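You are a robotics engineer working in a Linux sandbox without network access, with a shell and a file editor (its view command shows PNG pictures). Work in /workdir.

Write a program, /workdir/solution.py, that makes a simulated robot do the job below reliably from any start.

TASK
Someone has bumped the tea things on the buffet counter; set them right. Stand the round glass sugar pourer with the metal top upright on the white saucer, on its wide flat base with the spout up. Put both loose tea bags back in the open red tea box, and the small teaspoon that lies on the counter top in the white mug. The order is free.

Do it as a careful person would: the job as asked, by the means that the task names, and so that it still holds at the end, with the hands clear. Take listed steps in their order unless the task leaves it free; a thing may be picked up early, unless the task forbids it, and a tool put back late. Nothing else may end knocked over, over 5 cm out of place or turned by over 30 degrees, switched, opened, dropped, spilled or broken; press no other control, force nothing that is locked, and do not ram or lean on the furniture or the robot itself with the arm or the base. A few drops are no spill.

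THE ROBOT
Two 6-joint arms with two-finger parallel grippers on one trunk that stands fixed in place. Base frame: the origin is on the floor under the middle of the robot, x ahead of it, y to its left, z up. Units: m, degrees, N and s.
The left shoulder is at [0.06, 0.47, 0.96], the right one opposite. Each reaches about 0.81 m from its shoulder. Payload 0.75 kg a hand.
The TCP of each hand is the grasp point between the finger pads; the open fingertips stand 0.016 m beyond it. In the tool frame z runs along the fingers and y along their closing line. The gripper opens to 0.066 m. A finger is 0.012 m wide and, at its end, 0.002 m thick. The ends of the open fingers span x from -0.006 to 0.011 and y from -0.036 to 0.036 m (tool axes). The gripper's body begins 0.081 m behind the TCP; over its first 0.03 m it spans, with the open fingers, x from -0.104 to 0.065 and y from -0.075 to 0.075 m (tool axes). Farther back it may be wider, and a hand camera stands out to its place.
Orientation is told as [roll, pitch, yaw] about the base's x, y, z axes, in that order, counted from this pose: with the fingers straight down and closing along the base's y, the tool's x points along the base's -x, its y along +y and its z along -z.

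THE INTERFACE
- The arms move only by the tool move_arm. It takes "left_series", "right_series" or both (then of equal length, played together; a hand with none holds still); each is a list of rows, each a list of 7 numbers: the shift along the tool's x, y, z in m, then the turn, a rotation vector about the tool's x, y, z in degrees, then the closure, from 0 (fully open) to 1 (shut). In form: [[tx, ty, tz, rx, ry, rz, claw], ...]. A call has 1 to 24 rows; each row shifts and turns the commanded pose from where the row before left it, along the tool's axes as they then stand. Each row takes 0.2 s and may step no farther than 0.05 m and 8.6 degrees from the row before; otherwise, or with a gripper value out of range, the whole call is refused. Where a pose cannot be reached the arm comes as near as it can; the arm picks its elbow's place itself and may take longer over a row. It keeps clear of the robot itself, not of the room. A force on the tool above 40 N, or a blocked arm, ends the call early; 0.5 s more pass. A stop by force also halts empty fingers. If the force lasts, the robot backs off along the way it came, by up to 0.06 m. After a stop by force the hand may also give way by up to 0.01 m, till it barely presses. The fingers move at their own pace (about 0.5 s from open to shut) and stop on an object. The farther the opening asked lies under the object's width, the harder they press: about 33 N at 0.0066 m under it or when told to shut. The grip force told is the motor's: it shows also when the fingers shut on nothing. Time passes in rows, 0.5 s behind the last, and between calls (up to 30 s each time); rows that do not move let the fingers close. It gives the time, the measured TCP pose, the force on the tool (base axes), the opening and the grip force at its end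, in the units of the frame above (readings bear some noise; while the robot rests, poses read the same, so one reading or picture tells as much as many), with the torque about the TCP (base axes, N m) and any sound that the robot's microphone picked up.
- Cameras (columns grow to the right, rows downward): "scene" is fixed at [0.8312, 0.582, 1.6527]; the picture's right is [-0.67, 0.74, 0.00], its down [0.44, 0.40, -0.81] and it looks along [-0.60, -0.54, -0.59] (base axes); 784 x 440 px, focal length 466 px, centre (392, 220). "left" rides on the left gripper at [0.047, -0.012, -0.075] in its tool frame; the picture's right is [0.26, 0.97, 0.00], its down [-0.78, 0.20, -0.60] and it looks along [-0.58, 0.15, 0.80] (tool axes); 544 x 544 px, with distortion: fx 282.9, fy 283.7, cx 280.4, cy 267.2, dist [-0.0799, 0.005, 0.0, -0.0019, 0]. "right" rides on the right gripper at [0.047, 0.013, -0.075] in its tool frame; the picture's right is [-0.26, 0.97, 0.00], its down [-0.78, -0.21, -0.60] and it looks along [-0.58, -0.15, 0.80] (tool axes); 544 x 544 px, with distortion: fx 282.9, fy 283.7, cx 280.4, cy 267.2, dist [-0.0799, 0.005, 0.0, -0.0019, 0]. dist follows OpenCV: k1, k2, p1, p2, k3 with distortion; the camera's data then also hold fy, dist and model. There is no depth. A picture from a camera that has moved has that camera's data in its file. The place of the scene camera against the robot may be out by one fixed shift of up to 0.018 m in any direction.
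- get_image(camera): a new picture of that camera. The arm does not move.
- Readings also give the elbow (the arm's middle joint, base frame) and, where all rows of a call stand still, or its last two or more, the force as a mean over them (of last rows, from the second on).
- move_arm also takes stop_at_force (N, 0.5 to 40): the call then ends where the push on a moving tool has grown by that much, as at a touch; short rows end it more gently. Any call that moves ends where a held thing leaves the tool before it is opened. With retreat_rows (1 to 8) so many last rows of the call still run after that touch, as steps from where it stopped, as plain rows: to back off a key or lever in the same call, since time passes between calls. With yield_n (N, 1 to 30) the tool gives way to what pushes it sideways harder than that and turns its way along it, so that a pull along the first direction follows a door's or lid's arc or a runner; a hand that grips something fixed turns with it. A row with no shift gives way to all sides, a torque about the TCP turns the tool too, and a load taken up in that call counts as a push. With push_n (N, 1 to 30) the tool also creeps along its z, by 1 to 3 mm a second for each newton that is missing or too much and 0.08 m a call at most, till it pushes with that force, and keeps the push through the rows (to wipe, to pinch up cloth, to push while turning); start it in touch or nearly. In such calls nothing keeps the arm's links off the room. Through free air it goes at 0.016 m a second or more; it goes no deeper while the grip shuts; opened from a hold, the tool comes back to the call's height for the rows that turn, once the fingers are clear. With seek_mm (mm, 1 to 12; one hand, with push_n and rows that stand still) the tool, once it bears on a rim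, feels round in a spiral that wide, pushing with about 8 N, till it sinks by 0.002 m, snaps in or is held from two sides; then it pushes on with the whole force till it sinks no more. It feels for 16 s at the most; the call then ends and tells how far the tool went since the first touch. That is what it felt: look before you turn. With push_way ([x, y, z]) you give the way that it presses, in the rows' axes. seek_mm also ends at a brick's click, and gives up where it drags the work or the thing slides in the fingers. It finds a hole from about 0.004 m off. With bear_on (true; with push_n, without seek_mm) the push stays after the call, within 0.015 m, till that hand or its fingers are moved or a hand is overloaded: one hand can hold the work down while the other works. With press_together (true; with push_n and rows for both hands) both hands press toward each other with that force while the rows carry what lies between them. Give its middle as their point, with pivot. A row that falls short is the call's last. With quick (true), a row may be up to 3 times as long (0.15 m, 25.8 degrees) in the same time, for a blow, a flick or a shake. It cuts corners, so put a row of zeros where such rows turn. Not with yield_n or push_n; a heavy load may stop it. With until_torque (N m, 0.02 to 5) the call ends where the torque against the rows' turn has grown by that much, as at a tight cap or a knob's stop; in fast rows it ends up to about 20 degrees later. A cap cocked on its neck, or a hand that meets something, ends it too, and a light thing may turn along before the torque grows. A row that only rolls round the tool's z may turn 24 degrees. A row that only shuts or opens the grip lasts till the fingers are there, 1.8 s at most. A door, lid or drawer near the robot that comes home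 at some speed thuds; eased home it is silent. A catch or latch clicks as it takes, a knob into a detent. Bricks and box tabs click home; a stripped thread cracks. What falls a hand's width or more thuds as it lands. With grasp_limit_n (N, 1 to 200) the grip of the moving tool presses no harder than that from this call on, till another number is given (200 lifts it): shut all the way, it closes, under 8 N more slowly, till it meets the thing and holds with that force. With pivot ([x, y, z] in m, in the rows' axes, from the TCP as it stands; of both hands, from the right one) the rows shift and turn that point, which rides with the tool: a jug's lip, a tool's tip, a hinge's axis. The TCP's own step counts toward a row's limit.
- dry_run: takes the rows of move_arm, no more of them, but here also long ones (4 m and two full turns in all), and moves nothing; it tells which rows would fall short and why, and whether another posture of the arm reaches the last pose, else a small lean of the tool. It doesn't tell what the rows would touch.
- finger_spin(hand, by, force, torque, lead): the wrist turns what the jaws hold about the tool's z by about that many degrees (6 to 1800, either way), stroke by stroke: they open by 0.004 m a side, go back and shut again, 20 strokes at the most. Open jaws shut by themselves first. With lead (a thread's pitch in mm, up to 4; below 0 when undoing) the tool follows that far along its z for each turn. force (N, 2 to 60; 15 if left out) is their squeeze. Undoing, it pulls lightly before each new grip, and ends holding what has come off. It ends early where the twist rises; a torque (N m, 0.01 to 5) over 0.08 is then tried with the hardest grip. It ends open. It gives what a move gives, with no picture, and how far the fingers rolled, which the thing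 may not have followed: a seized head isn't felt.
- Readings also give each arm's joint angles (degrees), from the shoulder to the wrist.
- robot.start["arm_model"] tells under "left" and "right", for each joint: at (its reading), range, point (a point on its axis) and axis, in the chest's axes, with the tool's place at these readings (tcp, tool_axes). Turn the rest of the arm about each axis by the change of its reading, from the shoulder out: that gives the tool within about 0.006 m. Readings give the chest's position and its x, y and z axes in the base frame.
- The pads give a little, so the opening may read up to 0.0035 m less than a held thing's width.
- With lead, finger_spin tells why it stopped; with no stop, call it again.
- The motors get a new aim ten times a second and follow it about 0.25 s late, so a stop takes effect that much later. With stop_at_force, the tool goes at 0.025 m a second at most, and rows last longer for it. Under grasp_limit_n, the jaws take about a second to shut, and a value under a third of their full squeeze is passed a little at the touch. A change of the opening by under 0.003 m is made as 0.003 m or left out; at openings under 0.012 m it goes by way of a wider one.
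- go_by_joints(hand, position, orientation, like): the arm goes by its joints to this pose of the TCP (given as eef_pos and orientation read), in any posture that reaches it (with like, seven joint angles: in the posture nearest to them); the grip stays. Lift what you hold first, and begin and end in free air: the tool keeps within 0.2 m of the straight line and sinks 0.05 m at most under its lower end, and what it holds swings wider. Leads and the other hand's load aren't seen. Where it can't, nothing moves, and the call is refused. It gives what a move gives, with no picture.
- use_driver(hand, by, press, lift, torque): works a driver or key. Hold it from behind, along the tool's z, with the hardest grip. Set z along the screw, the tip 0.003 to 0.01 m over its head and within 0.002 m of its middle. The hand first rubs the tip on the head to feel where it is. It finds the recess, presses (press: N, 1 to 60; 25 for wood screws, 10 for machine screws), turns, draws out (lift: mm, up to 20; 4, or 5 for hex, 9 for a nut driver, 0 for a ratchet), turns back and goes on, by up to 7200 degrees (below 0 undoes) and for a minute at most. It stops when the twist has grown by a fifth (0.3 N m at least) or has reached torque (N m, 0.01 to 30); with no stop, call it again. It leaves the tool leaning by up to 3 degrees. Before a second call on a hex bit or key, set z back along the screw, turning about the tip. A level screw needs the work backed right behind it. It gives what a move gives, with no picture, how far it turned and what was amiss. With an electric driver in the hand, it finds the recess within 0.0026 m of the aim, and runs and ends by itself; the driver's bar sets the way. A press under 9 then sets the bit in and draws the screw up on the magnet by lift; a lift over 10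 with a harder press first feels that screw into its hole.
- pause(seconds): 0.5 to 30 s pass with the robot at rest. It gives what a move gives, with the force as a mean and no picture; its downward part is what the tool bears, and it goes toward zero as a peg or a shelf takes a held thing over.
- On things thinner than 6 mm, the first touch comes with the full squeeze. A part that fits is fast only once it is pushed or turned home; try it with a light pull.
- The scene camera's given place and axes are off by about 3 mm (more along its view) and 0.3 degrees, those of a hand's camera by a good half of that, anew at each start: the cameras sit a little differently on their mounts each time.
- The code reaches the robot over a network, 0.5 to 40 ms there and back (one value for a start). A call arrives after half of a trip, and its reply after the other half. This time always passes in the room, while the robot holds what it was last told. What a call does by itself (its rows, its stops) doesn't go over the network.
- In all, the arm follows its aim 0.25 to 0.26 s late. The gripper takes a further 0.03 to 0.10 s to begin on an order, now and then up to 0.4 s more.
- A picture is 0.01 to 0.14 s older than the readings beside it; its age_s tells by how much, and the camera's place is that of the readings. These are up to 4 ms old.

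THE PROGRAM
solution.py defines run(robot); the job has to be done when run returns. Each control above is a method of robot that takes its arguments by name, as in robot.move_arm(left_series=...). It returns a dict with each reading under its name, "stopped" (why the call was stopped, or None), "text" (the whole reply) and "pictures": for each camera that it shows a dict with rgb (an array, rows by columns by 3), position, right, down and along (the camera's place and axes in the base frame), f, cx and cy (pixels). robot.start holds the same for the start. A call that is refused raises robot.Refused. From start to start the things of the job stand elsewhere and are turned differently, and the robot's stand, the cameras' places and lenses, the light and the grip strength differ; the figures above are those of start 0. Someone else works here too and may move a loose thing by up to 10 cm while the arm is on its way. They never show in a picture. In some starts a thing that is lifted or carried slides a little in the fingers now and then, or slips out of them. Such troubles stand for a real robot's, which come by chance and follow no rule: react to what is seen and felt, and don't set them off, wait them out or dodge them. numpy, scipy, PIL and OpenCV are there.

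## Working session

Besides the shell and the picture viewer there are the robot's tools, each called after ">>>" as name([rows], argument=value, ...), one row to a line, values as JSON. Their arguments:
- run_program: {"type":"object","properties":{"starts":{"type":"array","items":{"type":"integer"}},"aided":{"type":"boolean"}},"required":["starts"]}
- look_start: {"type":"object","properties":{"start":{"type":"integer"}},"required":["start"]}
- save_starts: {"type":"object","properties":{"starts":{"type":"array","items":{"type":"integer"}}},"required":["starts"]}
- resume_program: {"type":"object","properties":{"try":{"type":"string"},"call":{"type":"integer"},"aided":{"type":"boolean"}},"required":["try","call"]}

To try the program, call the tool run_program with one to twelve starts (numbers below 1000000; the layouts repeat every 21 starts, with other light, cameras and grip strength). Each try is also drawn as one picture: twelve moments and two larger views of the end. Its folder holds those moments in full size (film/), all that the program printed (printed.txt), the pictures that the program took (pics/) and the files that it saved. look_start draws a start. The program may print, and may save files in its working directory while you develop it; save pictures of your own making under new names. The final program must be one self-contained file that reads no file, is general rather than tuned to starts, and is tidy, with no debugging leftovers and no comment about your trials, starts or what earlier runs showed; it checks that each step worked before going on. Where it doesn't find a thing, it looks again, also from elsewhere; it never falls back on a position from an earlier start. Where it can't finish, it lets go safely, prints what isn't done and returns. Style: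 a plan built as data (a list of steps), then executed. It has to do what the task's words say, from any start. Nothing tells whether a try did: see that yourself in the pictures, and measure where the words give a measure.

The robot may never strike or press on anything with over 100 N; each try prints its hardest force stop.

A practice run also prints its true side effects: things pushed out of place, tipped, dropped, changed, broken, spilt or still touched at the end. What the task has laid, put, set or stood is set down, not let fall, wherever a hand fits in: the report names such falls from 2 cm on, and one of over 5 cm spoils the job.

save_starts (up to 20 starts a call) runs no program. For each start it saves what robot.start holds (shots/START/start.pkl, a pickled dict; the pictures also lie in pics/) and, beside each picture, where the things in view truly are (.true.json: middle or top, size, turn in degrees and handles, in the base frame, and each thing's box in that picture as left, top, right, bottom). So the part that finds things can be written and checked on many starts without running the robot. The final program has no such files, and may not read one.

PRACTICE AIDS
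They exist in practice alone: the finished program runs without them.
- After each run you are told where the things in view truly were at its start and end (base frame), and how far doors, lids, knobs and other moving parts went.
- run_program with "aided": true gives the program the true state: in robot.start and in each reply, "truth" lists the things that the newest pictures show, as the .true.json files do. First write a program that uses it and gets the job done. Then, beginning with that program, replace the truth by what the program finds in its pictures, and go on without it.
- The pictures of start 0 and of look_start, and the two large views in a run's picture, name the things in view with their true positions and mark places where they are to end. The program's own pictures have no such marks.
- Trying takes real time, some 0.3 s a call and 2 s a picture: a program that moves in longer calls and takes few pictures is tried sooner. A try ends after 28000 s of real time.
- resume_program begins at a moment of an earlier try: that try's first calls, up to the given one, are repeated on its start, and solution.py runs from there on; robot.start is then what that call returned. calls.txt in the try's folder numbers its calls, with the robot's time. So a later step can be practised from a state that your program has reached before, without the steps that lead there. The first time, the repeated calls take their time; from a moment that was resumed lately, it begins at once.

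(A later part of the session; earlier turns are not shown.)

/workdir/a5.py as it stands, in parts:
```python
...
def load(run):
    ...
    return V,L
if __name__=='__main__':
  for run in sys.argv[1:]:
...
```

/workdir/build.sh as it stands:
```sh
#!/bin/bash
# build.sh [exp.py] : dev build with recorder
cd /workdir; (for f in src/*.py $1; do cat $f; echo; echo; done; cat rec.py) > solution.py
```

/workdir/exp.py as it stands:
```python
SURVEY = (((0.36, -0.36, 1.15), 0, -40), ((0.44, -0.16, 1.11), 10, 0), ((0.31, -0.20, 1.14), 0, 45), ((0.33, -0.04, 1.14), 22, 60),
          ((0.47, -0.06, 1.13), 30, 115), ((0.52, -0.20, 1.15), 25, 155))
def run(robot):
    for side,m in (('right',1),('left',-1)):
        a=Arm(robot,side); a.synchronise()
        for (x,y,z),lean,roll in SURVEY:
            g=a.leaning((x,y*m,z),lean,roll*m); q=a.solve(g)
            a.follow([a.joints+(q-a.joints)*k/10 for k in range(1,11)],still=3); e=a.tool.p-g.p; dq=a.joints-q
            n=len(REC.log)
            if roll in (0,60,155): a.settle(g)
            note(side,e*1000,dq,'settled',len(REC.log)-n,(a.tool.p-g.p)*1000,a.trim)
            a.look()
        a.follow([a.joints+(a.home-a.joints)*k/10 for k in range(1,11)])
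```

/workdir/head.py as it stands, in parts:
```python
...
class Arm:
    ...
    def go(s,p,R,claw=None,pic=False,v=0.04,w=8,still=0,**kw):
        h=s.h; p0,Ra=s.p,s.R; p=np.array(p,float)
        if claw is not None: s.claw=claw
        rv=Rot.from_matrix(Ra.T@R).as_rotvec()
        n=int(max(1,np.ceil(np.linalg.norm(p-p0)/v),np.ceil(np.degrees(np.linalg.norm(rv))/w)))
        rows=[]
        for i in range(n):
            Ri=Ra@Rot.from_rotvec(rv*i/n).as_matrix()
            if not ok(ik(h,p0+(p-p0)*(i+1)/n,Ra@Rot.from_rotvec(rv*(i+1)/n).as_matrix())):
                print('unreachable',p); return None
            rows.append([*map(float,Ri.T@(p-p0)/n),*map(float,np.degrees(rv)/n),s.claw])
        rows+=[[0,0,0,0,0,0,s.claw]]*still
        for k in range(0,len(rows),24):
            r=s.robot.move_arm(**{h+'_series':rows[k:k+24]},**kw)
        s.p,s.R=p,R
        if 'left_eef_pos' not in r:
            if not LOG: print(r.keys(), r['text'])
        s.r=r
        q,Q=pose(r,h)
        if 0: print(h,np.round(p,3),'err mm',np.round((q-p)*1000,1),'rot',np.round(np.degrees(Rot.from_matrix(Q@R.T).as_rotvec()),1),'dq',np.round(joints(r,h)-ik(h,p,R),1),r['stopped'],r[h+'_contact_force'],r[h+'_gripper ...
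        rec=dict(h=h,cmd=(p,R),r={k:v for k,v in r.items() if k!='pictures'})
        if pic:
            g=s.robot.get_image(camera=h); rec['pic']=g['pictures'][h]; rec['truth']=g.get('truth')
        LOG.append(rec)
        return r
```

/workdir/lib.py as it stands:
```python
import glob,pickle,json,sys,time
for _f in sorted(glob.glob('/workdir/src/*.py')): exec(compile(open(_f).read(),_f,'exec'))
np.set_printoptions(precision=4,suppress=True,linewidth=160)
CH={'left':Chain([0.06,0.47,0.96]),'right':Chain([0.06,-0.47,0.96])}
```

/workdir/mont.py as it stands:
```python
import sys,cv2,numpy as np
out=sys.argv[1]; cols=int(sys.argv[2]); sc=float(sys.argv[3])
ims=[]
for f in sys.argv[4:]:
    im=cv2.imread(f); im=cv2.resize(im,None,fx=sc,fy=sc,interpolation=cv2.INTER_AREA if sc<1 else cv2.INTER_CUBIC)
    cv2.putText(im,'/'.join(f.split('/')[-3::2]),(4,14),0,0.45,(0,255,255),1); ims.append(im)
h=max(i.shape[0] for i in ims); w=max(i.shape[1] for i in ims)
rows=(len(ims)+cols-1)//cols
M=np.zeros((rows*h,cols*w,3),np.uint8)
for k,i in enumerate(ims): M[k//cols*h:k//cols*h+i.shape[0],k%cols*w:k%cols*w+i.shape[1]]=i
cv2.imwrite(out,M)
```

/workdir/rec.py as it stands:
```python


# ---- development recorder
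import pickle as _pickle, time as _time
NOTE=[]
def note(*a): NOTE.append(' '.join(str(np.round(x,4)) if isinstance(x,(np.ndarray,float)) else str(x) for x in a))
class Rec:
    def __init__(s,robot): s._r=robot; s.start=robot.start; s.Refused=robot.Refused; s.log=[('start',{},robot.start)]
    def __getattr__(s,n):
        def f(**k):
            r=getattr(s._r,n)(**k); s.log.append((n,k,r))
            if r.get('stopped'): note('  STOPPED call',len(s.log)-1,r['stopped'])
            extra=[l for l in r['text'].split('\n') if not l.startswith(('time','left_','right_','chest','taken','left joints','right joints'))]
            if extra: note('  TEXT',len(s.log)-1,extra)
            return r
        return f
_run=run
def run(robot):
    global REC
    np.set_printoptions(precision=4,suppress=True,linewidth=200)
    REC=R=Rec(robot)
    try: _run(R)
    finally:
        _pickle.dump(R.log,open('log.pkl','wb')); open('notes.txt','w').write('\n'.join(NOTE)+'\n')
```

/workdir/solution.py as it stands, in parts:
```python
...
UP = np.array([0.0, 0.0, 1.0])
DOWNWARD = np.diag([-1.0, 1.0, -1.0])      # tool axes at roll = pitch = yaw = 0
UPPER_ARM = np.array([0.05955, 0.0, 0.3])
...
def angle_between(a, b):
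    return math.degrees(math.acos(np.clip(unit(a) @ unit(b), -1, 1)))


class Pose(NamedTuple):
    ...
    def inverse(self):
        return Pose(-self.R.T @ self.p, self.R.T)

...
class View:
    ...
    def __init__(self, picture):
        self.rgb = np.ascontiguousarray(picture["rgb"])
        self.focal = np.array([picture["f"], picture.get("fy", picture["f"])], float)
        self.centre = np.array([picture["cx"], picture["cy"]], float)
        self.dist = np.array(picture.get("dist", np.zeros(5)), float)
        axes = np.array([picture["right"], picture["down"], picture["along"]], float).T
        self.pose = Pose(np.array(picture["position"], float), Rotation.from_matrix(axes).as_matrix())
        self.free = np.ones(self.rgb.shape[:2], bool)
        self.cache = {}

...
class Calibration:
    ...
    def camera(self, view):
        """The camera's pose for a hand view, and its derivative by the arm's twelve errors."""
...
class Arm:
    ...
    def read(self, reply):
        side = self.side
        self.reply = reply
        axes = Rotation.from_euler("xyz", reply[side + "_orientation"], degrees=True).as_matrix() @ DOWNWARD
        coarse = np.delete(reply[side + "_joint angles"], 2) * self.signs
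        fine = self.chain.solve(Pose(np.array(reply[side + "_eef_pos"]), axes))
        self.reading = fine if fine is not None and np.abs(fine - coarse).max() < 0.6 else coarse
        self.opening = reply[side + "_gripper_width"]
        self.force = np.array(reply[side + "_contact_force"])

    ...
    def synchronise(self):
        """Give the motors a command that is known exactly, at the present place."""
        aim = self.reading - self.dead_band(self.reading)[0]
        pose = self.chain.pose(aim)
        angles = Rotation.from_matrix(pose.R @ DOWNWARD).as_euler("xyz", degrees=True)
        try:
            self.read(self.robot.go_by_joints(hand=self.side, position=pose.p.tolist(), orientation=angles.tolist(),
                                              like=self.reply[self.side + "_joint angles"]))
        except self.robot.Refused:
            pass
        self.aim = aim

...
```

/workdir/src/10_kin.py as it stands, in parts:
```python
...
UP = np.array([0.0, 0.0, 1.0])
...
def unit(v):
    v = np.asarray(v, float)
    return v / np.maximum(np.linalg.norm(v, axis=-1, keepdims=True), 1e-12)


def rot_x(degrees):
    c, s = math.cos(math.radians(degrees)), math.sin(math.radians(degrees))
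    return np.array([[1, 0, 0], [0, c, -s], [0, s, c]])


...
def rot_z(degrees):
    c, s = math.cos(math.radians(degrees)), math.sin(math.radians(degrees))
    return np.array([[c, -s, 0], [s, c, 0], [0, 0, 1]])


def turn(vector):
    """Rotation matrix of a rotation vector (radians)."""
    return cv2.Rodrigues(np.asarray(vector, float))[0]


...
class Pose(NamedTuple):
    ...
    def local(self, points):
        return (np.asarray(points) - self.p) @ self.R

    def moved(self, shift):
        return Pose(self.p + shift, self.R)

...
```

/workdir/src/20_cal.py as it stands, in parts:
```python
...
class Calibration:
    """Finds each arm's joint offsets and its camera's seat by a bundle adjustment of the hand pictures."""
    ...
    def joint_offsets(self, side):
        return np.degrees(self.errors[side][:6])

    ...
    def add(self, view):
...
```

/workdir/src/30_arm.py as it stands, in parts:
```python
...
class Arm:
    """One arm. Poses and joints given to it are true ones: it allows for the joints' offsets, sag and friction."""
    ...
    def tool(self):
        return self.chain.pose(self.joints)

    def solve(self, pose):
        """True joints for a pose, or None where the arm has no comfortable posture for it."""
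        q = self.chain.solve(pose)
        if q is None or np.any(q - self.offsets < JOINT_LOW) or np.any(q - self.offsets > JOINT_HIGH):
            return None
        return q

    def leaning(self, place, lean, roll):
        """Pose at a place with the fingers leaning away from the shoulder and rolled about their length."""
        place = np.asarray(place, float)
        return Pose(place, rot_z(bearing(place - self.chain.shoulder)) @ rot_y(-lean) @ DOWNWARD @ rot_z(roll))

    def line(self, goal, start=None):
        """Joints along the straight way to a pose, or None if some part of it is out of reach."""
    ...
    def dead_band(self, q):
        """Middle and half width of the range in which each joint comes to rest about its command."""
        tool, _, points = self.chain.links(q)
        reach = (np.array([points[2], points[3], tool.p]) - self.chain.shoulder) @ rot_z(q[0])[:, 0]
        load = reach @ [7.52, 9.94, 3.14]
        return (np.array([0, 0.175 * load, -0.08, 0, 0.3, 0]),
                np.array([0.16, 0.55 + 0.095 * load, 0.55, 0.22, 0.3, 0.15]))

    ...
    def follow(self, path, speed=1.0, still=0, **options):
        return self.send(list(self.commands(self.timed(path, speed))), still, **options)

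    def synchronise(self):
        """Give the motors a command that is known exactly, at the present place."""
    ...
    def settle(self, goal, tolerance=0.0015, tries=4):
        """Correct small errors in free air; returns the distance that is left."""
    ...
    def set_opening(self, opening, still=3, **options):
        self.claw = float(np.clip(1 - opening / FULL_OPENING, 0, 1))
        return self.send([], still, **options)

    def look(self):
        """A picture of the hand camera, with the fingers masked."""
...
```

View /workdir/pics/m.png

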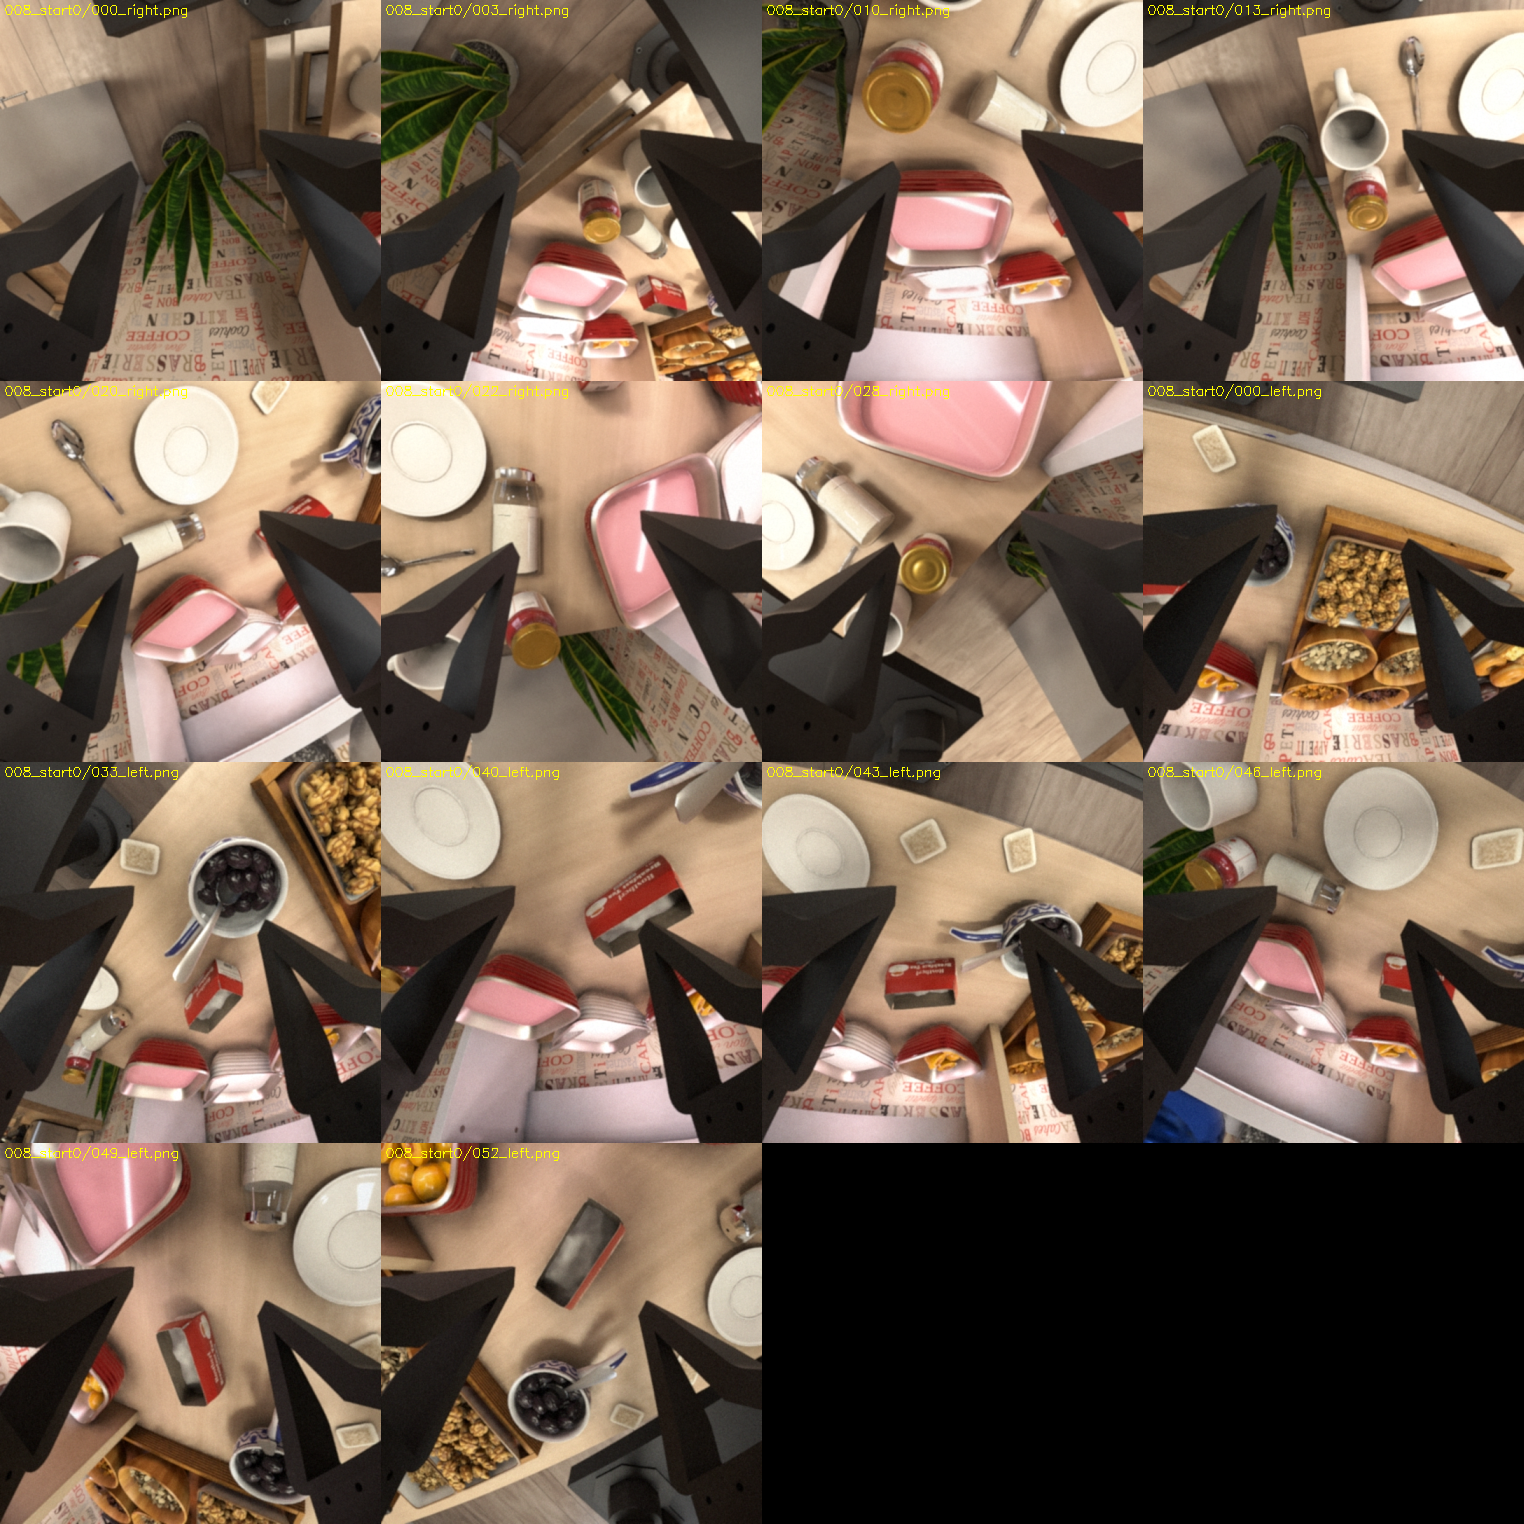

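```bash
cd /workdir
cat > t2.py <<'E'
from lib import *
for s in range(21):
    T=pickle.load(open(f'shots/{s}/start.pkl','rb'))
    th={}
    for f in glob.glob(f'shots/{s}/pics/*.true.json'):
        for t in json.load(open(f))['things']: th.setdefault(t['name'],{})[tuple(t['centre'])]=t
    g=lambda n:[(*np.array(t['centre'][:2]).round(2).tolist(),int(t['yaw'])) for t in th.get(n,{}).values()]
    p=g('sugar pourer')
    r=np.hypot(p[0][0]-.06,p[0][1]+.055+.47) if p else 0
    print(s,'P',p,'r%.2f'%r,'S',[x[:2] for x in g('saucer')],'M',g('mug'),'sp',g('teaspoon'),'B',g('tea box'),'bags',[x[:2] for x in g('tea bag')])
E
python t2.py | tr -d '[]'
```

```text
0 P (0.46, -0.06, 169) r0.61 S (0.36, 0.02) M (0.34, -0.21, -179) sp (0.34, -0.11, -177) B (0.58, 0.19, 104) bags (0.32, 0.17), (0.31, 0.31)
1 P (0.47, -0.02, 178) r0.65 S (0.32, 0.05) M (0.32, -0.19, 85) sp (0.35, -0.07, 4) B (0.45, 0.13, 95) bags (0.32, 0.2), (0.26, 0.29)
2 P (0.58, -0.14, -180) r0.65 S (0.42, -0.07) M (0.49, -0.28, 150) sp (0.46, -0.19, 6) B (0.63, 0.09, -78) bags (0.5, 0.07), (0.35, 0.25)
3 P (0.55, -0.08, 150) r0.66 S (0.46, 0.02) M (0.41, -0.22, -96) sp (0.43, -0.13, -2) B (0.55, 0.14, -6) bags (0.42, 0.14), (0.38, 0.23)
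4 P (0.53, -0.08, 169) r0.65 S (0.39, 0.02) M (0.36, -0.2, 31) sp (0.43, -0.11, 180) B (0.55, 0.13, -5) bags (0.42, 0.14), (0.38, 0.23)
5 P (0.59, -0.18, 170) r0.63 S (0.44, -0.1) M (0.43, -0.31, -143) sp (0.47, -0.21, -4) B (0.6, 0.03, -4) bags (0.47, 0.06), (0.44, 0.26)
6 P (0.56, -0.2, 172) r0.60 S (0.41, -0.13) M (0.41, -0.38, -10) sp (0.47, -0.27, 13) B (0.53, 0.01, 4) bags (0.4, 0.01), (0.34, 0.2)
7 P (0.52, -0.01, -180) r0.69 S (0.38, 0.08) M (0.46, -0.17, -76) sp (0.4, -0.06, 6) B (0.58, 0.22, -176) bags (0.36, 0.2), (0.3, 0.33)
8 P (0.57, -0.2, -22) r0.60 S (0.41, -0.11) M (0.42, -0.35, -175) sp (0.32, -0.31, -94) B (0.52, 0.03, -1) bags (0.34, 0.07), (0.34, 0.25)
9 P (0.58, -0.13, 14) r0.65 S (0.45, -0.04) M (0.44, -0.28, -77) sp (0.42, -0.13, -152) B (0.63, 0.08, -3) bags (0.42, 0.1), (0.39, 0.28)
10 P (0.48, 0.01, 177) r0.68 S (0.33, 0.08) M (0.38, -0.16, -34) sp (0.36, -0.04, 3) B (0.46, 0.22, 3) bags (0.31, 0.21), (0.27, 0.39)
11 P (0.58, -0.12, -179) r0.66 S (0.48, -0.05) M (0.45, -0.29, -109) sp (0.46, -0.18, 7) B (0.56, 0.09, 7) bags (0.43, 0.1), (0.37, 0.17)
12 P (0.52, -0.05, 176) r0.66 S (0.42, 0.03) M (0.42, -0.21, -33) sp (0.37, -0.09, -177) B (0.59, 0.17, -96) bags (0.39, 0.16), (0.33, 0.27)
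13 P (0.52, -0.13, 167) r0.61 S (0.41, -0.02) M (0.39, -0.25, -21) sp (0.35, -0.15, -17) B (0.54, 0.08, -7) bags (0.36, 0.14), (0.38, 0.25)
14 P (0.55, -0.04, 178) r0.69 S (0.44, 0.03) M (0.44, -0.2, -47) sp (0.41, -0.09, 178) B (0.53, 0.17, 3) bags (0.41, 0.18), (0.35, 0.32)
15 P (0.56, -0.06, -10) r0.68 S (0.4, 0.03) M (0.38, -0.18, -100) sp (0.37, -0.07, -1) B (0.54, 0.17, 9) bags (0.38, 0.16), (0.32, 0.27)
16 P (0.54, -0.09, 166) r0.65 S (0.44, -0.01) M (0.39, -0.22, 141) sp (0.37, -0.12, -179) B (0.53, 0.13, -1) bags (0.35, 0.16), (0.35, 0.24)
17 P (0.61, -0.11, 168) r0.69 S (0.49, 0.03) M (0.45, -0.26, -169) sp (0.45, -0.13, 173) B (0.69, 0.09, -173) bags (0.46, 0.17), (0.48, 0.27)
18 P (0.56, 0.03, 24) r0.75 S (0.44, 0.11) M (0.4, -0.14, 97) sp (0.44, -0.03, 19) B (0.51, 0.24, 5) bags (0.4, 0.24), (0.32, 0.32)
19 P (0.5, 0.06, 173) r0.73 S (0.36, 0.15) M (0.38, -0.11, 141) sp (0.39, 0.0, 177) B (0.59, 0.27, 113) bags (0.37, 0.27), (0.32, 0.36)
20 P (0.62, -0.06, 162) r0.73 S (0.49, -0.02) M (0.4, -0.24, -93) sp (0.56, -0.14, 169) B (0.61, 0.09, -5) bags (0.46, 0.1), (0.45, 0.25)
```

```bash
cd /workdir; cat > xlib.py <<'E'
SURVEY = (((0.34, -0.28, 1.15), 0, 20), ((0.44, -0.16, 1.11), 10, 0), ((0.31, -0.20, 1.14), 0, 55), ((0.33, -0.04, 1.14), 22, 60),
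          ((0.47, -0.06, 1.13), 30, 115), ((0.48, -0.20, 1.15), 25, 160))
def jmove(a,g,still=3,speed=1):
    q=a.solve(g) if isinstance(g,Pose) else g
    return a.follow([a.joints+(q-a.joints)*k/10 for k in range(1,11)],still=still,speed=speed)
def survey(robot):
    arms={s:Arm(robot,s) for s in ('right','left')}; cal=Calibration({s:a.chain for s,a in arms.items()})
    for side,m in (('left',-1),('right',1)):
        a=arms[side]; a.synchronise()
        for (x,y,z),lean,roll in SURVEY:
            jmove(a,a.leaning((x,y*m,z),lean,roll*m)); cal.add(a.look())
        jmove(a,a.home,0)
    note(cal.solve())
    for s,a in arms.items(): a.offsets=cal.joint_offsets(s); note(s,a.offsets,cal.errors[s][6:9]*1000)
    return arms,cal
def truth(name,look=None):
    if look: REC.get_image(camera=look)
    for n,k,r in REC.log[::-1]:
        if 'truth' in r:
            T=r['truth']; T=T['things'] if isinstance(T,dict) else T
            t=[t for t in T if t['name']==name]
            if t: return t
def paxis(t):
    a=rot_z(t['yaw'])@rot_x(t['tilt'])@UP
    return a if a[1]>0 or a[2]>0.5 else a*[-1,-1,1]
def lmove(a,g,speed=0.5,still=0,**k):
    p=a.line(g); assert p is not None,('unreachable',g.p)
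    return a.follow(p,speed,still,**k)
E
cat > exp.py <<'E'
def cap_grasp(a,c,ax,s=0.05):
    best=None
    h=unit(np.cross(UP,ax)); up=np.cross(ax,h)
    for lean,tilt,flip in itertools.product(range(-60,61,3),range(-21,22,3),(1,-1)):
        T=turn(ax*np.radians(tilt)); y=T@h*flip; z=-(T@up)*np.cos(np.radians(lean))+ax*np.sin(np.radians(lean))
        g=Pose(c+ax*s-z*0.002,np.array([np.cross(y,z),y,z]).T); q=a.solve(g)
        if q is None or q[2]<30: continue
        cost=abs(lean)+1.5*abs(tilt)+abs(q[5])*0.1
        if best is None or cost<best[0]: best=(cost,g,lean,tilt,q)
    note('grasp',best[2:]); return best[1]
def report(a,tag):
    t=truth('sugar pourer','scene')[0]; ax=rot_z(t['yaw'])@rot_x(t['tilt'])@UP
    note(tag,len(REC.log),'c',t['centre'],'yaw',t['yaw'],'tilt',t['tilt'],'foot',t['foot_top_z'][0],'tcp',a.tool.p,'inhand',a.tool.local(np.array(t['centre'])),'open',a.opening,'F',a.force,a.reply[a.side+'_finger_force'])
def run(robot):
    arms,cal=survey(robot); a=arms['right']
    t=truth('sugar pourer','scene')[0]; c=np.array(t['centre']); ax=paxis(t); note(t)
    g=cap_grasp(a,c,ax)
    jmove(a,g.moved(-g.R[:,2]*0.06+UP*0.08),0); lmove(a,g.moved(-g.R[:,2]*0.045),0.5,2); a.settle(g.moved(-g.R[:,2]*0.045)); a.look()
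    lmove(a,g,0.2,2); note('err',(a.tool.p-g.p)*1000); a.look(); report(a,'at')
    a.set_opening(0,8,grasp_limit_n=6); report(a,'shut'); a.look()
    for k in range(1,8):
        lmove(a,g.moved(UP*0.02*k-ax*0.005*k),0.2,2); report(a,'lift%d'%k); 
    a.look()
E
./build.sh "xlib.py exp.py"
```

```text
(no output)
```

>>> run_program(starts=[0], aided=true)

```text
start 0: the program crashed; ended at 49 s after 29 calls; force stops 0; side effects: none; picture: runs/009_start0/film.png
truly, at the start (base frame, m): sugar pourer middle [0.464, -0.062, 0.931], turned 169.0 degrees; saucer middle [0.36, 0.022, 0.91], turned -93.0 degrees; tea bag middle [0.324, 0.167, 0.905], turned 35.0 degrees; tea box middle [0.577, 0.189, 0.939], turned 104.0 degrees; tea bag middle [0.311, 0.308, 0.905], turned -61.0 degrees; teaspoon middle [0.337, -0.109, 0.907], turned -177.0 degrees; mug middle [0.338, -0.206, 0.947], turned -179.0 degrees; walnut half middle [0.422, 0.511, 0.975], turned -88.0 degrees; walnut half middle [0.413, 0.514, 0.962], turned -170.0 degrees; prune middle [0.407, 0.404, 0.957], turned -153.0 degrees; walnut half middle [0.411, 0.563, 0.965], turned -108.0 degrees; walnut half middle [0.41, 0.582, 0.974], turned -179.0 degrees; walnut half middle [0.416, 0.524, 0.949], turned 116.0 degrees; prune middle [0.39, 0.382, 0.948], turned -114.0 degrees; walnut half middle [0.437, 0.555, 0.969], turned 123.0 degrees; walnut half middle [0.435, 0.536, 0.96], turned -51.0 degrees
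truly, at the end (base frame, m): sugar pourer middle [0.464, -0.062, 0.931], turned 169.0 degrees; saucer middle [0.36, 0.022, 0.91], turned -93.0 degrees; tea bag middle [0.324, 0.167, 0.905], turned 35.0 degrees; tea box middle [0.577, 0.189, 0.939], turned 104.0 degrees; tea bag middle [0.311, 0.308, 0.905], turned -61.0 degrees; teaspoon middle [0.337, -0.109, 0.907], turned -177.0 degrees; mug middle [0.338, -0.206, 0.947], turned -179.0 degrees; walnut half middle [0.422, 0.511, 0.975], turned -88.0 degrees; walnut half middle [0.413, 0.514, 0.962], turned -170.0 degrees; prune middle [0.407, 0.404, 0.957], turned -153.0 degrees; walnut half middle [0.411, 0.563, 0.965], turned -108.0 degrees; walnut half middle [0.41, 0.582, 0.974], turned -179.0 degrees; prune middle [0.39, 0.382, 0.948], turned -114.0 degrees; walnut half middle [0.437, 0.555, 0.969], turned 123.0 degrees; walnut half middle [0.435, 0.536, 0.96], turned -51.0 degrees; walnut half middle [0.449, 0.505, 0.962], turned -177.0 degrees
Traceback (most recent call last):
  File "solution.py", line 533, in run
    try: _run(R)
         ~~~~^^^
  File "solution.py", line 504, in run
    jmove(a,g.moved(-g.R[:,2]*0.06+UP*0.08),0); lmove(a,g.moved(-g.R[:,2]*0.045),0.5,2); a.settle(g.moved(-g.R[:,2]*0.045)); a.look()
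    ~~~~~^^^^^^^^^^^^^^^^^^^^^^^^^^^^^^^^^^^^^
  File "solution.py", line 461, in jmove
    return a.follow([a.joints+(q-a.joints)*k/10 for k in range(1,11)],still=still,speed=speed)
                               ~^~~~~~~~~
TypeError: unsupported operand type(s) for -: 'NoneType' and 'float'
```

```bash
cd /workdir; cat > mock.py <<'E'
"""mock.py RUN [upto]: replays a recorded run through solution.py (first `upto` calls), then goes on kinematically."""
import sys,pickle,copy,os,runpy,numpy as np
from scipy.spatial.transform import Rotation
class Stop(BaseException): pass
class Mock:
    class Refused(Exception): pass
    def __init__(s,S,log,upto,kinematic=True):
        s.S=S; s.log=log; s.start=log[0][2]; s.i=0; s.upto=min(upto,len(log)-1); s.last=s.start; s.kinematic=kinematic; s.cmd={}
        s.ch={h:S['Chain']([0.06,y,0.96]) for h,y in (('left',.47),('right',-.47))}
    def pose(s,h,r=None):
        r=r or s.last; return s.S['Pose'](np.array(r[h+'_eef_pos']),Rotation.from_euler('xyz',r[h+'_orientation'],degrees=True).as_matrix()@s.S['DOWNWARD'])
    def put(s,h,P):
        r=dict(s.last); q=s.ch[h].solve(P); r['stopped']=None; r['text']=''; s.cmd[h]=P
        if q is None: print('MOCK unreachable'); return r
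        q=q+[0,.9,0,0,.3,0]; P=s.ch[h].pose(q)
        r[h+'_eef_pos']=P.p; r[h+'_orientation']=Rotation.from_matrix(P.R@s.S['DOWNWARD']).as_euler('xyz',degrees=True); r[h+'_joint angles']=list(np.insert(q,2,0)); s.last=r; return r
    def __getattr__(s,n):
        def f(**k):
            if s.i<s.upto and s.log[s.i+1][0]==n:
                s.i+=1; r=s.log[s.i][2]
                if 'left_eef_pos' in r: s.last=r
                return r
            if s.upto: print('MOCK replay ends at',s.i,n); s.upto=0
            if not s.kinematic: raise Stop()
            if n=='get_image':
                h=k['camera']; p=dict(s.start['pictures'][h])
                if h!='scene':
                    V=s.S['View'](p).pose; V=s.pose(h)@s.pose(h,s.start).inverse()@V
                    p.update(position=V.p,right=V.R[:,0],down=V.R[:,1],along=V.R[:,2])
                return dict(pictures={h:p},text='',truth=s.start.get('truth'))
            if n=='go_by_joints': return s.put(k['hand'],s.S['Pose'](np.array(k['position']),Rotation.from_euler('xyz',k['orientation'],degrees=True).as_matrix()@s.S['DOWNWARD']))
            r=s.last
            for h in('left','right'):
                if h+'_series' in k:
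                    P=s.cmd.get(h) or s.pose(h); assert 0<len(k[h+'_series'])<=24
                    for w in k[h+'_series']:
                        assert np.linalg.norm(w[:3])<=.05 and np.linalg.norm(w[3:6])<=8.6 and 0<=w[6]<=1,w
                        P=P@s.S['Pose'](np.array(w[:3]),s.S['turn'](np.radians(w[3:6])))
                    r=s.put(h,P); r[h+'_gripper_width']=0.066*(1-w[6])
            return r
        return f
def replay(run,upto=10**6,kinematic=True,file='/workdir/solution.py'):
    S=runpy.run_path(file); S=S['run'].__globals__
    log=pickle.load(open(f'/workdir/runs/{run}/log.pkl','rb')); os.makedirs('/tmp/mock',exist_ok=True); os.chdir('/tmp/mock')
    try: S['run'](Mock(S,log,upto,kinematic))
    except Stop: pass
    finally: os.chdir('/workdir')
    return S
if __name__=='__main__':
    try: replay(sys.argv[1],int(sys.argv[2]) if len(sys.argv)>2 else 10**6,len(sys.argv)<4)
    finally: print(open('/tmp/mock/notes.txt').read()[-3000:])
E
cat runs/009_start0/notes.txt; sed -i 's/jmove(a,g.moved(-g.R\[:,2\]\*0.06+UP\*0.08),0)/jmove(a,a.leaning((0.38,-0.12,1.1),20,0),0)/; s/q\[2\]<30/q[2]<42/' exp.py; ./build.sh "xlib.py exp.py"; python mock.py 009_start0 2>&1 | cut -c1-220
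```

```text
{'right': 1123, 'left': 838}
right [-0.0074 -0.2005 -0.1059 -1.0629  2.4231  1.4508] [ 0.9215 -0.0892  0.1329]
left [-1.6401 -0.027   0.272   3.5849  0.4789  2.2107] [-2.0524 -0.7035  1.3956]
{'name': 'sugar pourer', 'centre': [0.464, -0.062, 0.931], 'size': [0.068, 0.068, 0.135], 'yaw': 169.0, 'tilt': 93, 'foot_top_z': [0.88, 0.981]}
grasp (18, 0, array([ 45.1489,  52.1841,  32.8026,   8.3605,  82.5469, -34.0305]))
MOCK replay ends at 29 move_arm
{'right': 1123, 'left': 838}
right [-0.0074 -0.2005 -0.1059 -1.0629  2.4231  1.4508] [ 0.9215 -0.0892  0.1329]
left [-1.6401 -0.027   0.272   3.5849  0.4789  2.2107] [-2.0524 -0.7035  1.3956]
{'name': 'sugar pourer', 'centre': [0.464, -0.062, 0.931], 'size': [0.068, 0.068, 0.135], 'yaw': 169.0, 'tilt': 93, 'foot_top_z': [0.88, 0.981]}
grasp (24, 0, array([ 43.9958,  45.5945,  46.4667,  12.5638,  70.9174, -37.344 ]))
  TEXT 30 ['']
  TEXT 31 ['']
  TEXT 32 ['']
  TEXT 33 ['']
  TEXT 34 ['']
  TEXT 35 ['']
  TEXT 36 ['']
  TEXT 37 ['']
err [ -1.1644   0.4671 -14.6362]
  TEXT 38 ['']
  TEXT 39 ['']
at 40 c [0.464, -0.062, 0.931] yaw 169.0 tilt 93 foot 0.88 tcp [ 0.4722 -0.0132  0.9156] inhand [ 0.0412 -0.0009 -0.0313] open 0.066 F [12.4  1.2  8.8] 0.1
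  TEXT 40 ['']
  TEXT 41 ['']
shut 42 c [0.464, -0.062, 0.931] yaw 169.0 tilt 93 foot 0.88 tcp [ 0.4722 -0.0132  0.9156] inhand [ 0.0412 -0.0009 -0.0313] open 0.0 F [12.4  1.2  8.8] 0.1
  TEXT 42 ['']
  TEXT 43 ['']
  TEXT 44 ['']
lift1 45 c [0.464, -0.062, 0.931] yaw 169.0 tilt 93 foot 0.88 tcp [ 0.4756 -0.0193  0.972 ] inhand [0.0565 0.0038 0.0208] open 0.0 F [12.4  1.2  8.8] 0.1
  TEXT 45 ['']
  TEXT 46 ['']
lift2 47 c [0.464, -0.062, 0.931] yaw 169.0 tilt 93 foot 0.88 tcp [ 0.4725 -0.0219  0.9618] inhand [0.0491 0.0004 0.0147] open 0.0 F [12.4  1.2  8.8] 0.1
  TEXT 47 ['']
  TEXT 48 ['']
lift3 49 c [0.464, -0.062, 0.931] yaw 169.0 tilt 93 foot 0.88 tcp [ 0.473  -0.0303  1.0116] inhand [0.0613 0.0041 0.0618] open 0.0 F [12.4  1.2  8.8] 0.1
  TEXT 49 ['']
  TEXT 50 ['']
lift4 51 c [0.464, -0.062, 0.931] yaw 169.0 tilt 93 foot 0.88 tcp [ 0.4714 -0.0315  1.0022] inhand [0.054  0.0007 0.056 ] open 0.0 F [12.4  1.2  8.8] 0.1
  TEXT 51 ['']
  TEXT 52 ['']
lift5 53 c [0.464, -0.062, 0.931] yaw 169.0 tilt 93 foot 0.88 tcp [ 0.4707 -0.0414  1.0514] inhand [0.0659 0.0048 0.103 ] open 0.0 F [12.4  1.2  8.8] 0.1
  TEXT 53 ['']
  TEXT 54 ['']
lift6 55 c [0.464, -0.062, 0.931] yaw 169.0 tilt 93 foot 0.88 tcp [ 0.4694 -0.04    1.0431] inhand [ 0.0605 -0.0008  0.0971] open 0.0 F [12.4  1.2  8.8] 0.1

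Traceback (most recent call last):
  File "/workdir/mock.py", line 50, in <module>
    try: replay(sys.argv[1],int(sys.argv[2]) if len(sys.argv)>2 else 10**6,len(sys.argv)<4)
         ~~~~~~^^^^^^^^^^^^^^^^^^^^^^^^^^^^^^^^^^^^^^^^^^^^^^^^^^^^^^^^^^^^^^^^^^^^^^^^^^^^
  File "/workdir/mock.py", line 45, in replay
    try: S['run'](Mock(S,log,upto,kinematic))
         ~~~~~~~~^^^^^^^^^^^^^^^^^^^^^^^^^^^^
  File "/workdir/solution.py", line 533, in run
    try: _run(R)
         ~~~~^^^
  File "/workdir/solution.py", line 508, in run
    lmove(a,g.moved(UP*0.02*k-ax*0.005*k),0.2,2); report(a,'lift%d'%k);
    ~~~~~^^^^^^^^^^^^^^^^^^^^^^^^^^^^^^^^^^^^^^^
  File "/workdir/solution.py", line 483, in lmove
    p=a.line(g); assert p is not None,('unreachable',g.p)
                        ^^^^^^^^^^^^^
AssertionError: ('unreachable', array([ 0.4667, -0.048 ,  1.0721]))
```

```bash
cd /workdir; python - <<'E'
s=open('mock.py').read()
s=s.replace("q=q+[0,.9,0,0,.3,0]; P","A=s.S['Arm'].__new__(s.S['Arm']); A.chain=s.ch[h]; m,w=A.dead_band(q); q=np.clip(np.delete(r[h+'_joint angles'],2),q+m-w,q+m+w); P")
s=s.replace("s.S['turn'](np.radians(w[3:6])))\n                    r=s.put(h,P); r","s.S['turn'](np.radians(w[3:6]))); r=s.put(h,P)\n                    r")
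open('mock.py','w').write(s)
s=open('rec.py').read()
s=s.replace("if not l.startswith","if l and not l.startswith")
open('rec.py','w').write(s)
E
sed -i 's/ax\*0.005\*k/ax*0.01*k/' exp.py; ./build.sh "xlib.py exp.py"; python mock.py 009_start0 2>&1 | cut -c1-120 | tail -8
```

```text
lift1 45 c [0.464, -0.062, 0.931] yaw 169.0 tilt 93 foot 0.88 tcp [ 0.4727 -0.0223  0.9469] inhand [0.0436 0.001  0.0004
lift2 47 c [0.464, -0.062, 0.931] yaw 169.0 tilt 93 foot 0.88 tcp [ 0.4709 -0.0322  0.9674] inhand [0.0415 0.001  0.0231
lift3 49 c [0.464, -0.062, 0.931] yaw 169.0 tilt 93 foot 0.88 tcp [ 0.4694 -0.0422  0.9878] inhand [0.0393 0.0014 0.0458
lift4 51 c [0.464, -0.062, 0.931] yaw 169.0 tilt 93 foot 0.88 tcp [ 0.4678 -0.0521  1.0082] inhand [0.0373 0.0017 0.0684
lift5 53 c [0.464, -0.062, 0.931] yaw 169.0 tilt 93 foot 0.88 tcp [ 0.4661 -0.0619  1.0287] inhand [0.0352 0.0019 0.0911
lift6 55 c [0.464, -0.062, 0.931] yaw 169.0 tilt 93 foot 0.88 tcp [ 0.4645 -0.0718  1.0491] inhand [0.0331 0.0023 0.1138
lift7 57 c [0.464, -0.062, 0.931] yaw 169.0 tilt 93 foot 0.88 tcp [ 0.4629 -0.0815  1.0697] inhand [0.0313 0.0024 0.1365
```

>>> run_program(starts=[0], aided=true)

```text
start 0: the program ran to its end; ended at 78 s after 57 calls; force stops 0; side effects: sugar is still touched; picture: runs/010_start0/film.png
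truly, at the start (base frame, m): sugar pourer middle [0.464, -0.062, 0.931], turned 169.0 degrees; saucer middle [0.36, 0.022, 0.91], turned -93.0 degrees; tea bag middle [0.324, 0.167, 0.905], turned 35.0 degrees; tea box middle [0.577, 0.189, 0.939], turned 104.0 degrees; tea bag middle [0.311, 0.308, 0.905], turned -61.0 degrees; teaspoon middle [0.337, -0.109, 0.907], turned -177.0 degrees; mug middle [0.338, -0.206, 0.947], turned -179.0 degrees; walnut half middle [0.422, 0.511, 0.975], turned -88.0 degrees; walnut half middle [0.413, 0.514, 0.962], turned -170.0 degrees; prune middle [0.407, 0.404, 0.957], turned -153.0 degrees; walnut half middle [0.411, 0.563, 0.965], turned -108.0 degrees; walnut half middle [0.41, 0.582, 0.974], turned -179.0 degrees; walnut half middle [0.416, 0.524, 0.949], turned 116.0 degrees; prune middle [0.39, 0.382, 0.948], turned -114.0 degrees; walnut half middle [0.437, 0.555, 0.969], turned 123.0 degrees; walnut half middle [0.435, 0.536, 0.96], turned -51.0 degrees
truly, at the end (base frame, m): sugar pourer middle [0.464, -0.082, 0.992], turned -135.0 degrees; saucer middle [0.36, 0.022, 0.91], turned -93.0 degrees; tea bag middle [0.324, 0.167, 0.905], turned 35.0 degrees; tea box middle [0.577, 0.189, 0.939], turned 104.0 degrees; tea bag middle [0.311, 0.308, 0.905], turned -61.0 degrees; teaspoon middle [0.337, -0.109, 0.907], turned -177.0 degrees; mug middle [0.338, -0.206, 0.947], turned -179.0 degrees; lid middle [0.469, -0.209, 0.999], turned -95.0 degrees; strawberry jam jar middle [0.469, -0.209, 0.951], turned -95.0 degrees; walnut half middle [0.422, 0.511, 0.975], turned -88.0 degrees; walnut half middle [0.413, 0.514, 0.962], turned -170.0 degrees; strawberry yoghurt bowl middle [0.667, -0.097, 0.951], turned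 -68.0 degrees; prune middle [0.407, 0.404, 0.957], turned -153.0 degrees; walnut half middle [0.411, 0.563, 0.965], turned -108.0 degrees; walnut half middle [0.41, 0.582, 0.974], turned -179.0 degrees; prune middle [0.39, 0.382, 0.948], turned -114.0 degrees
```

```bash
cd /workdir; cat runs/010_start0/notes.txt | tail -n +5; ls runs/010_start0/pics | grep png | tail -14 | tr '\n' ' '; cd runs/010_start0/pics; python ../../../mont.py ../../../pics/m.png 4 0.7 $(ls *_right.png | tail -4)
```

```text
grasp (24, 0, array([ 43.9958,  45.5945,  46.4667,  12.5638,  70.9174, -37.344 ]))
err [ 1.5699 -0.0976  5.5629]
at 40 c [0.464, -0.062, 0.93] yaw 167.0 tilt 93 foot 0.879 tcp [ 0.475  -0.0138  0.9358] inhand [ 0.0481  0.0014 -0.0127] open 0.066 F [-23.7 -22.9   0.2] 0.0
shut 42 c [0.466, -0.062, 0.93] yaw 164.0 tilt 93 foot 0.879 tcp [ 0.4744 -0.0116  0.9338] inhand [ 0.049  -0.0012 -0.015 ] open 0.0535 F [-15.6 -15.1   0.1] 5.4
lift1 45 c [0.463, -0.074, 0.937] yaw 174.0 tilt 87 foot 0.887 tcp [ 0.4705 -0.0227  0.9462] inhand [ 0.0516 -0.0022 -0.0098] open 0.0533 F [24.8 25.2  0.1] 4.7
lift2 47 c [0.461, -0.085, 0.947] yaw -171.0 tilt 77 foot 0.886 tcp [ 0.4686 -0.0348  0.9675] inhand [ 0.0547 -0.0025  0.0014] open 0.0533 F [16.3 17.4 -0.8] 4.6
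lift3 49 c [0.463, -0.091, 0.957] yaw -158.0 tilt 65 foot 0.886 tcp [ 0.4688 -0.0431  0.9892] inhand [ 0.0564 -0.0036  0.0129] open 0.0533 F [ 4.7  4.9 -9.2] 4.2
lift4 51 c [0.461, -0.095, 0.965] yaw -148.0 tilt 53 foot 0.887 tcp [ 0.4666 -0.053   1.0082] inhand [ 0.0546 -0.0029  0.0259] open 0.0533 F [  0.    0.9 -11.7] 5.1
lift5 53 c [0.461, -0.096, 0.972] yaw -140.0 tilt 37 foot 0.89 tcp [ 0.4642 -0.0634  1.0266] inhand [ 0.0496 -0.0035  0.0398] open 0.0533 F [22.2 18.8  2.8] 4.4
lift6 55 c [0.466, -0.074, 0.971] yaw -135.0 tilt 1 foot 0.902 tcp [ 0.464  -0.0735  1.0442] inhand [ 0.0251 -0.0031  0.0687] open 0.0533 F [  1.    2.3 -13.2] 4.5
lift7 57 c [0.464, -0.082, 0.992] yaw -135.0 tilt 2 foot 0.923 tcp [ 0.4619 -0.0812  1.0652] inhand [ 0.0255 -0.0033  0.0686] open 0.0533 F [  2.4   2.6 -13.1] 4.6
037_scene.png 045_right.png 048_right.png 049_scene.png 051_scene.png 052_right.png 054_scene.png 056_scene.png 058_scene.png 060_scene.png 062_scene.png 064_scene.png 066_scene.png 067_right.png 
```

View /workdir/pics/m.png

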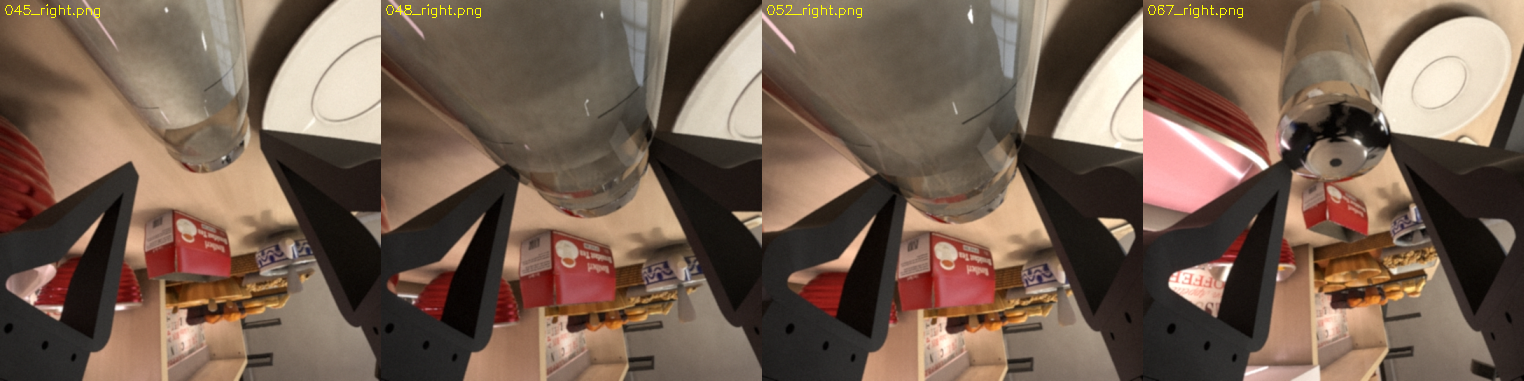

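```bash
cd /workdir
cat > exp.py <<'E'
def run(robot):
    arms,cal=survey(robot); a=arms['right']; b=arms['left']
    # camera looks horizontally along -y
    best=None
    for lean in range(60,130,5):
      for roll in range(-160,161,10):
        for pos in ((0.36,0.17,1.22),(0.40,0.15,1.22),(0.33,0.12,1.22)):
            g=b.leaning(pos,lean,roll); q=b.solve(g)
            if q is None or q[2]<40: continue
            cam=g@b.mount; d=unit(np.array([0.36,-0.14,1.24])-cam.p); l=cam.R.T@d
            cost=angle_between(l,[0,-0.42,1])+abs(lean-80)*0.05
            if best is None or cost<best[0]: best=(cost,g,lean,roll,pos)
    note(best[0],best[2:]); jmove(b,best[1])
    for roll in (-120,-75,-30,15,60,105,150):
        jmove(a,a.leaning((0.36,-0.14,1.15),5,roll)); v=b.look(); v.pose=cal.camera(v)[0]
        SHOTS.append((v.rgb,tuple(a.tool.inverse()@v.pose),v.focal,v.centre,v.dist))
    _pickle.dump(SHOTS,open('hand.pkl','wb'))
SHOTS=[]
E
./build.sh "xlib.py exp.py"; python mock.py 009_start0 2>&1 | cut -c1-120 | tail -4
```

```text
right [-0.0074 -0.2005 -0.1059 -1.0629  2.4231  1.4508] [ 0.9215 -0.0892  0.1329]
left [-1.6401 -0.027   0.272   3.5849  0.4789  2.2107] [-2.0524 -0.7035  1.3956]
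21.8785 (75, 80, (0.33, 0.12, 1.22))
```

>>> run_program(starts=[0], aided=true)

```text
start 0: the program ran to its end; ended at 79 s after 45 calls; force stops 0; side effects: none; picture: runs/011_start0/film.png
truly, at the start (base frame, m): sugar pourer middle [0.464, -0.062, 0.931], turned 169.0 degrees; saucer middle [0.36, 0.022, 0.91], turned -93.0 degrees; tea bag middle [0.324, 0.167, 0.905], turned 35.0 degrees; tea box middle [0.577, 0.189, 0.939], turned 104.0 degrees; tea bag middle [0.311, 0.308, 0.905], turned -61.0 degrees; teaspoon middle [0.337, -0.109, 0.907], turned -177.0 degrees; mug middle [0.338, -0.206, 0.947], turned -179.0 degrees; walnut half middle [0.422, 0.511, 0.975], turned -88.0 degrees; walnut half middle [0.413, 0.514, 0.962], turned -170.0 degrees; prune middle [0.407, 0.404, 0.957], turned -153.0 degrees; walnut half middle [0.411, 0.563, 0.965], turned -108.0 degrees; walnut half middle [0.41, 0.582, 0.974], turned -179.0 degrees; walnut half middle [0.416, 0.524, 0.949], turned 116.0 degrees; prune middle [0.39, 0.382, 0.948], turned -114.0 degrees; walnut half middle [0.437, 0.555, 0.969], turned 123.0 degrees; walnut half middle [0.435, 0.536, 0.96], turned -51.0 degrees
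truly, at the end (base frame, m): sugar pourer middle [0.464, -0.062, 0.931], turned 169.0 degrees; saucer middle [0.36, 0.022, 0.91], turned -93.0 degrees; tea bag middle [0.324, 0.167, 0.905], turned 35.0 degrees; tea box middle [0.577, 0.189, 0.939], turned 104.0 degrees; tea bag middle [0.311, 0.308, 0.905], turned -61.0 degrees; teaspoon middle [0.337, -0.109, 0.907], turned -177.0 degrees; mug middle [0.338, -0.206, 0.947], turned -179.0 degrees; lid middle [0.469, -0.209, 0.999], turned -95.0 degrees; strawberry jam jar middle [0.469, -0.209, 0.951], turned -95.0 degrees; prune spoon middle [0.441, 0.316, 0.962], turned -86.0 degrees; strawberry yoghurt bowl middle [0.667, -0.097, 0.951], turned -68.0 degrees; prune middle [0.422, 0.335, 0.929], turned 6.0 degrees; prune middle [0.394, 0.362, 0.932], turned -55.0 degrees; prune middle [0.39, 0.382, 0.948], turned -114.0 degrees; handled bowl middle [0.436, 0.33, 0.937], turned -92.0 degrees; prune middle [0.461, 0.339, 0.93], turned 25.0 degrees
```

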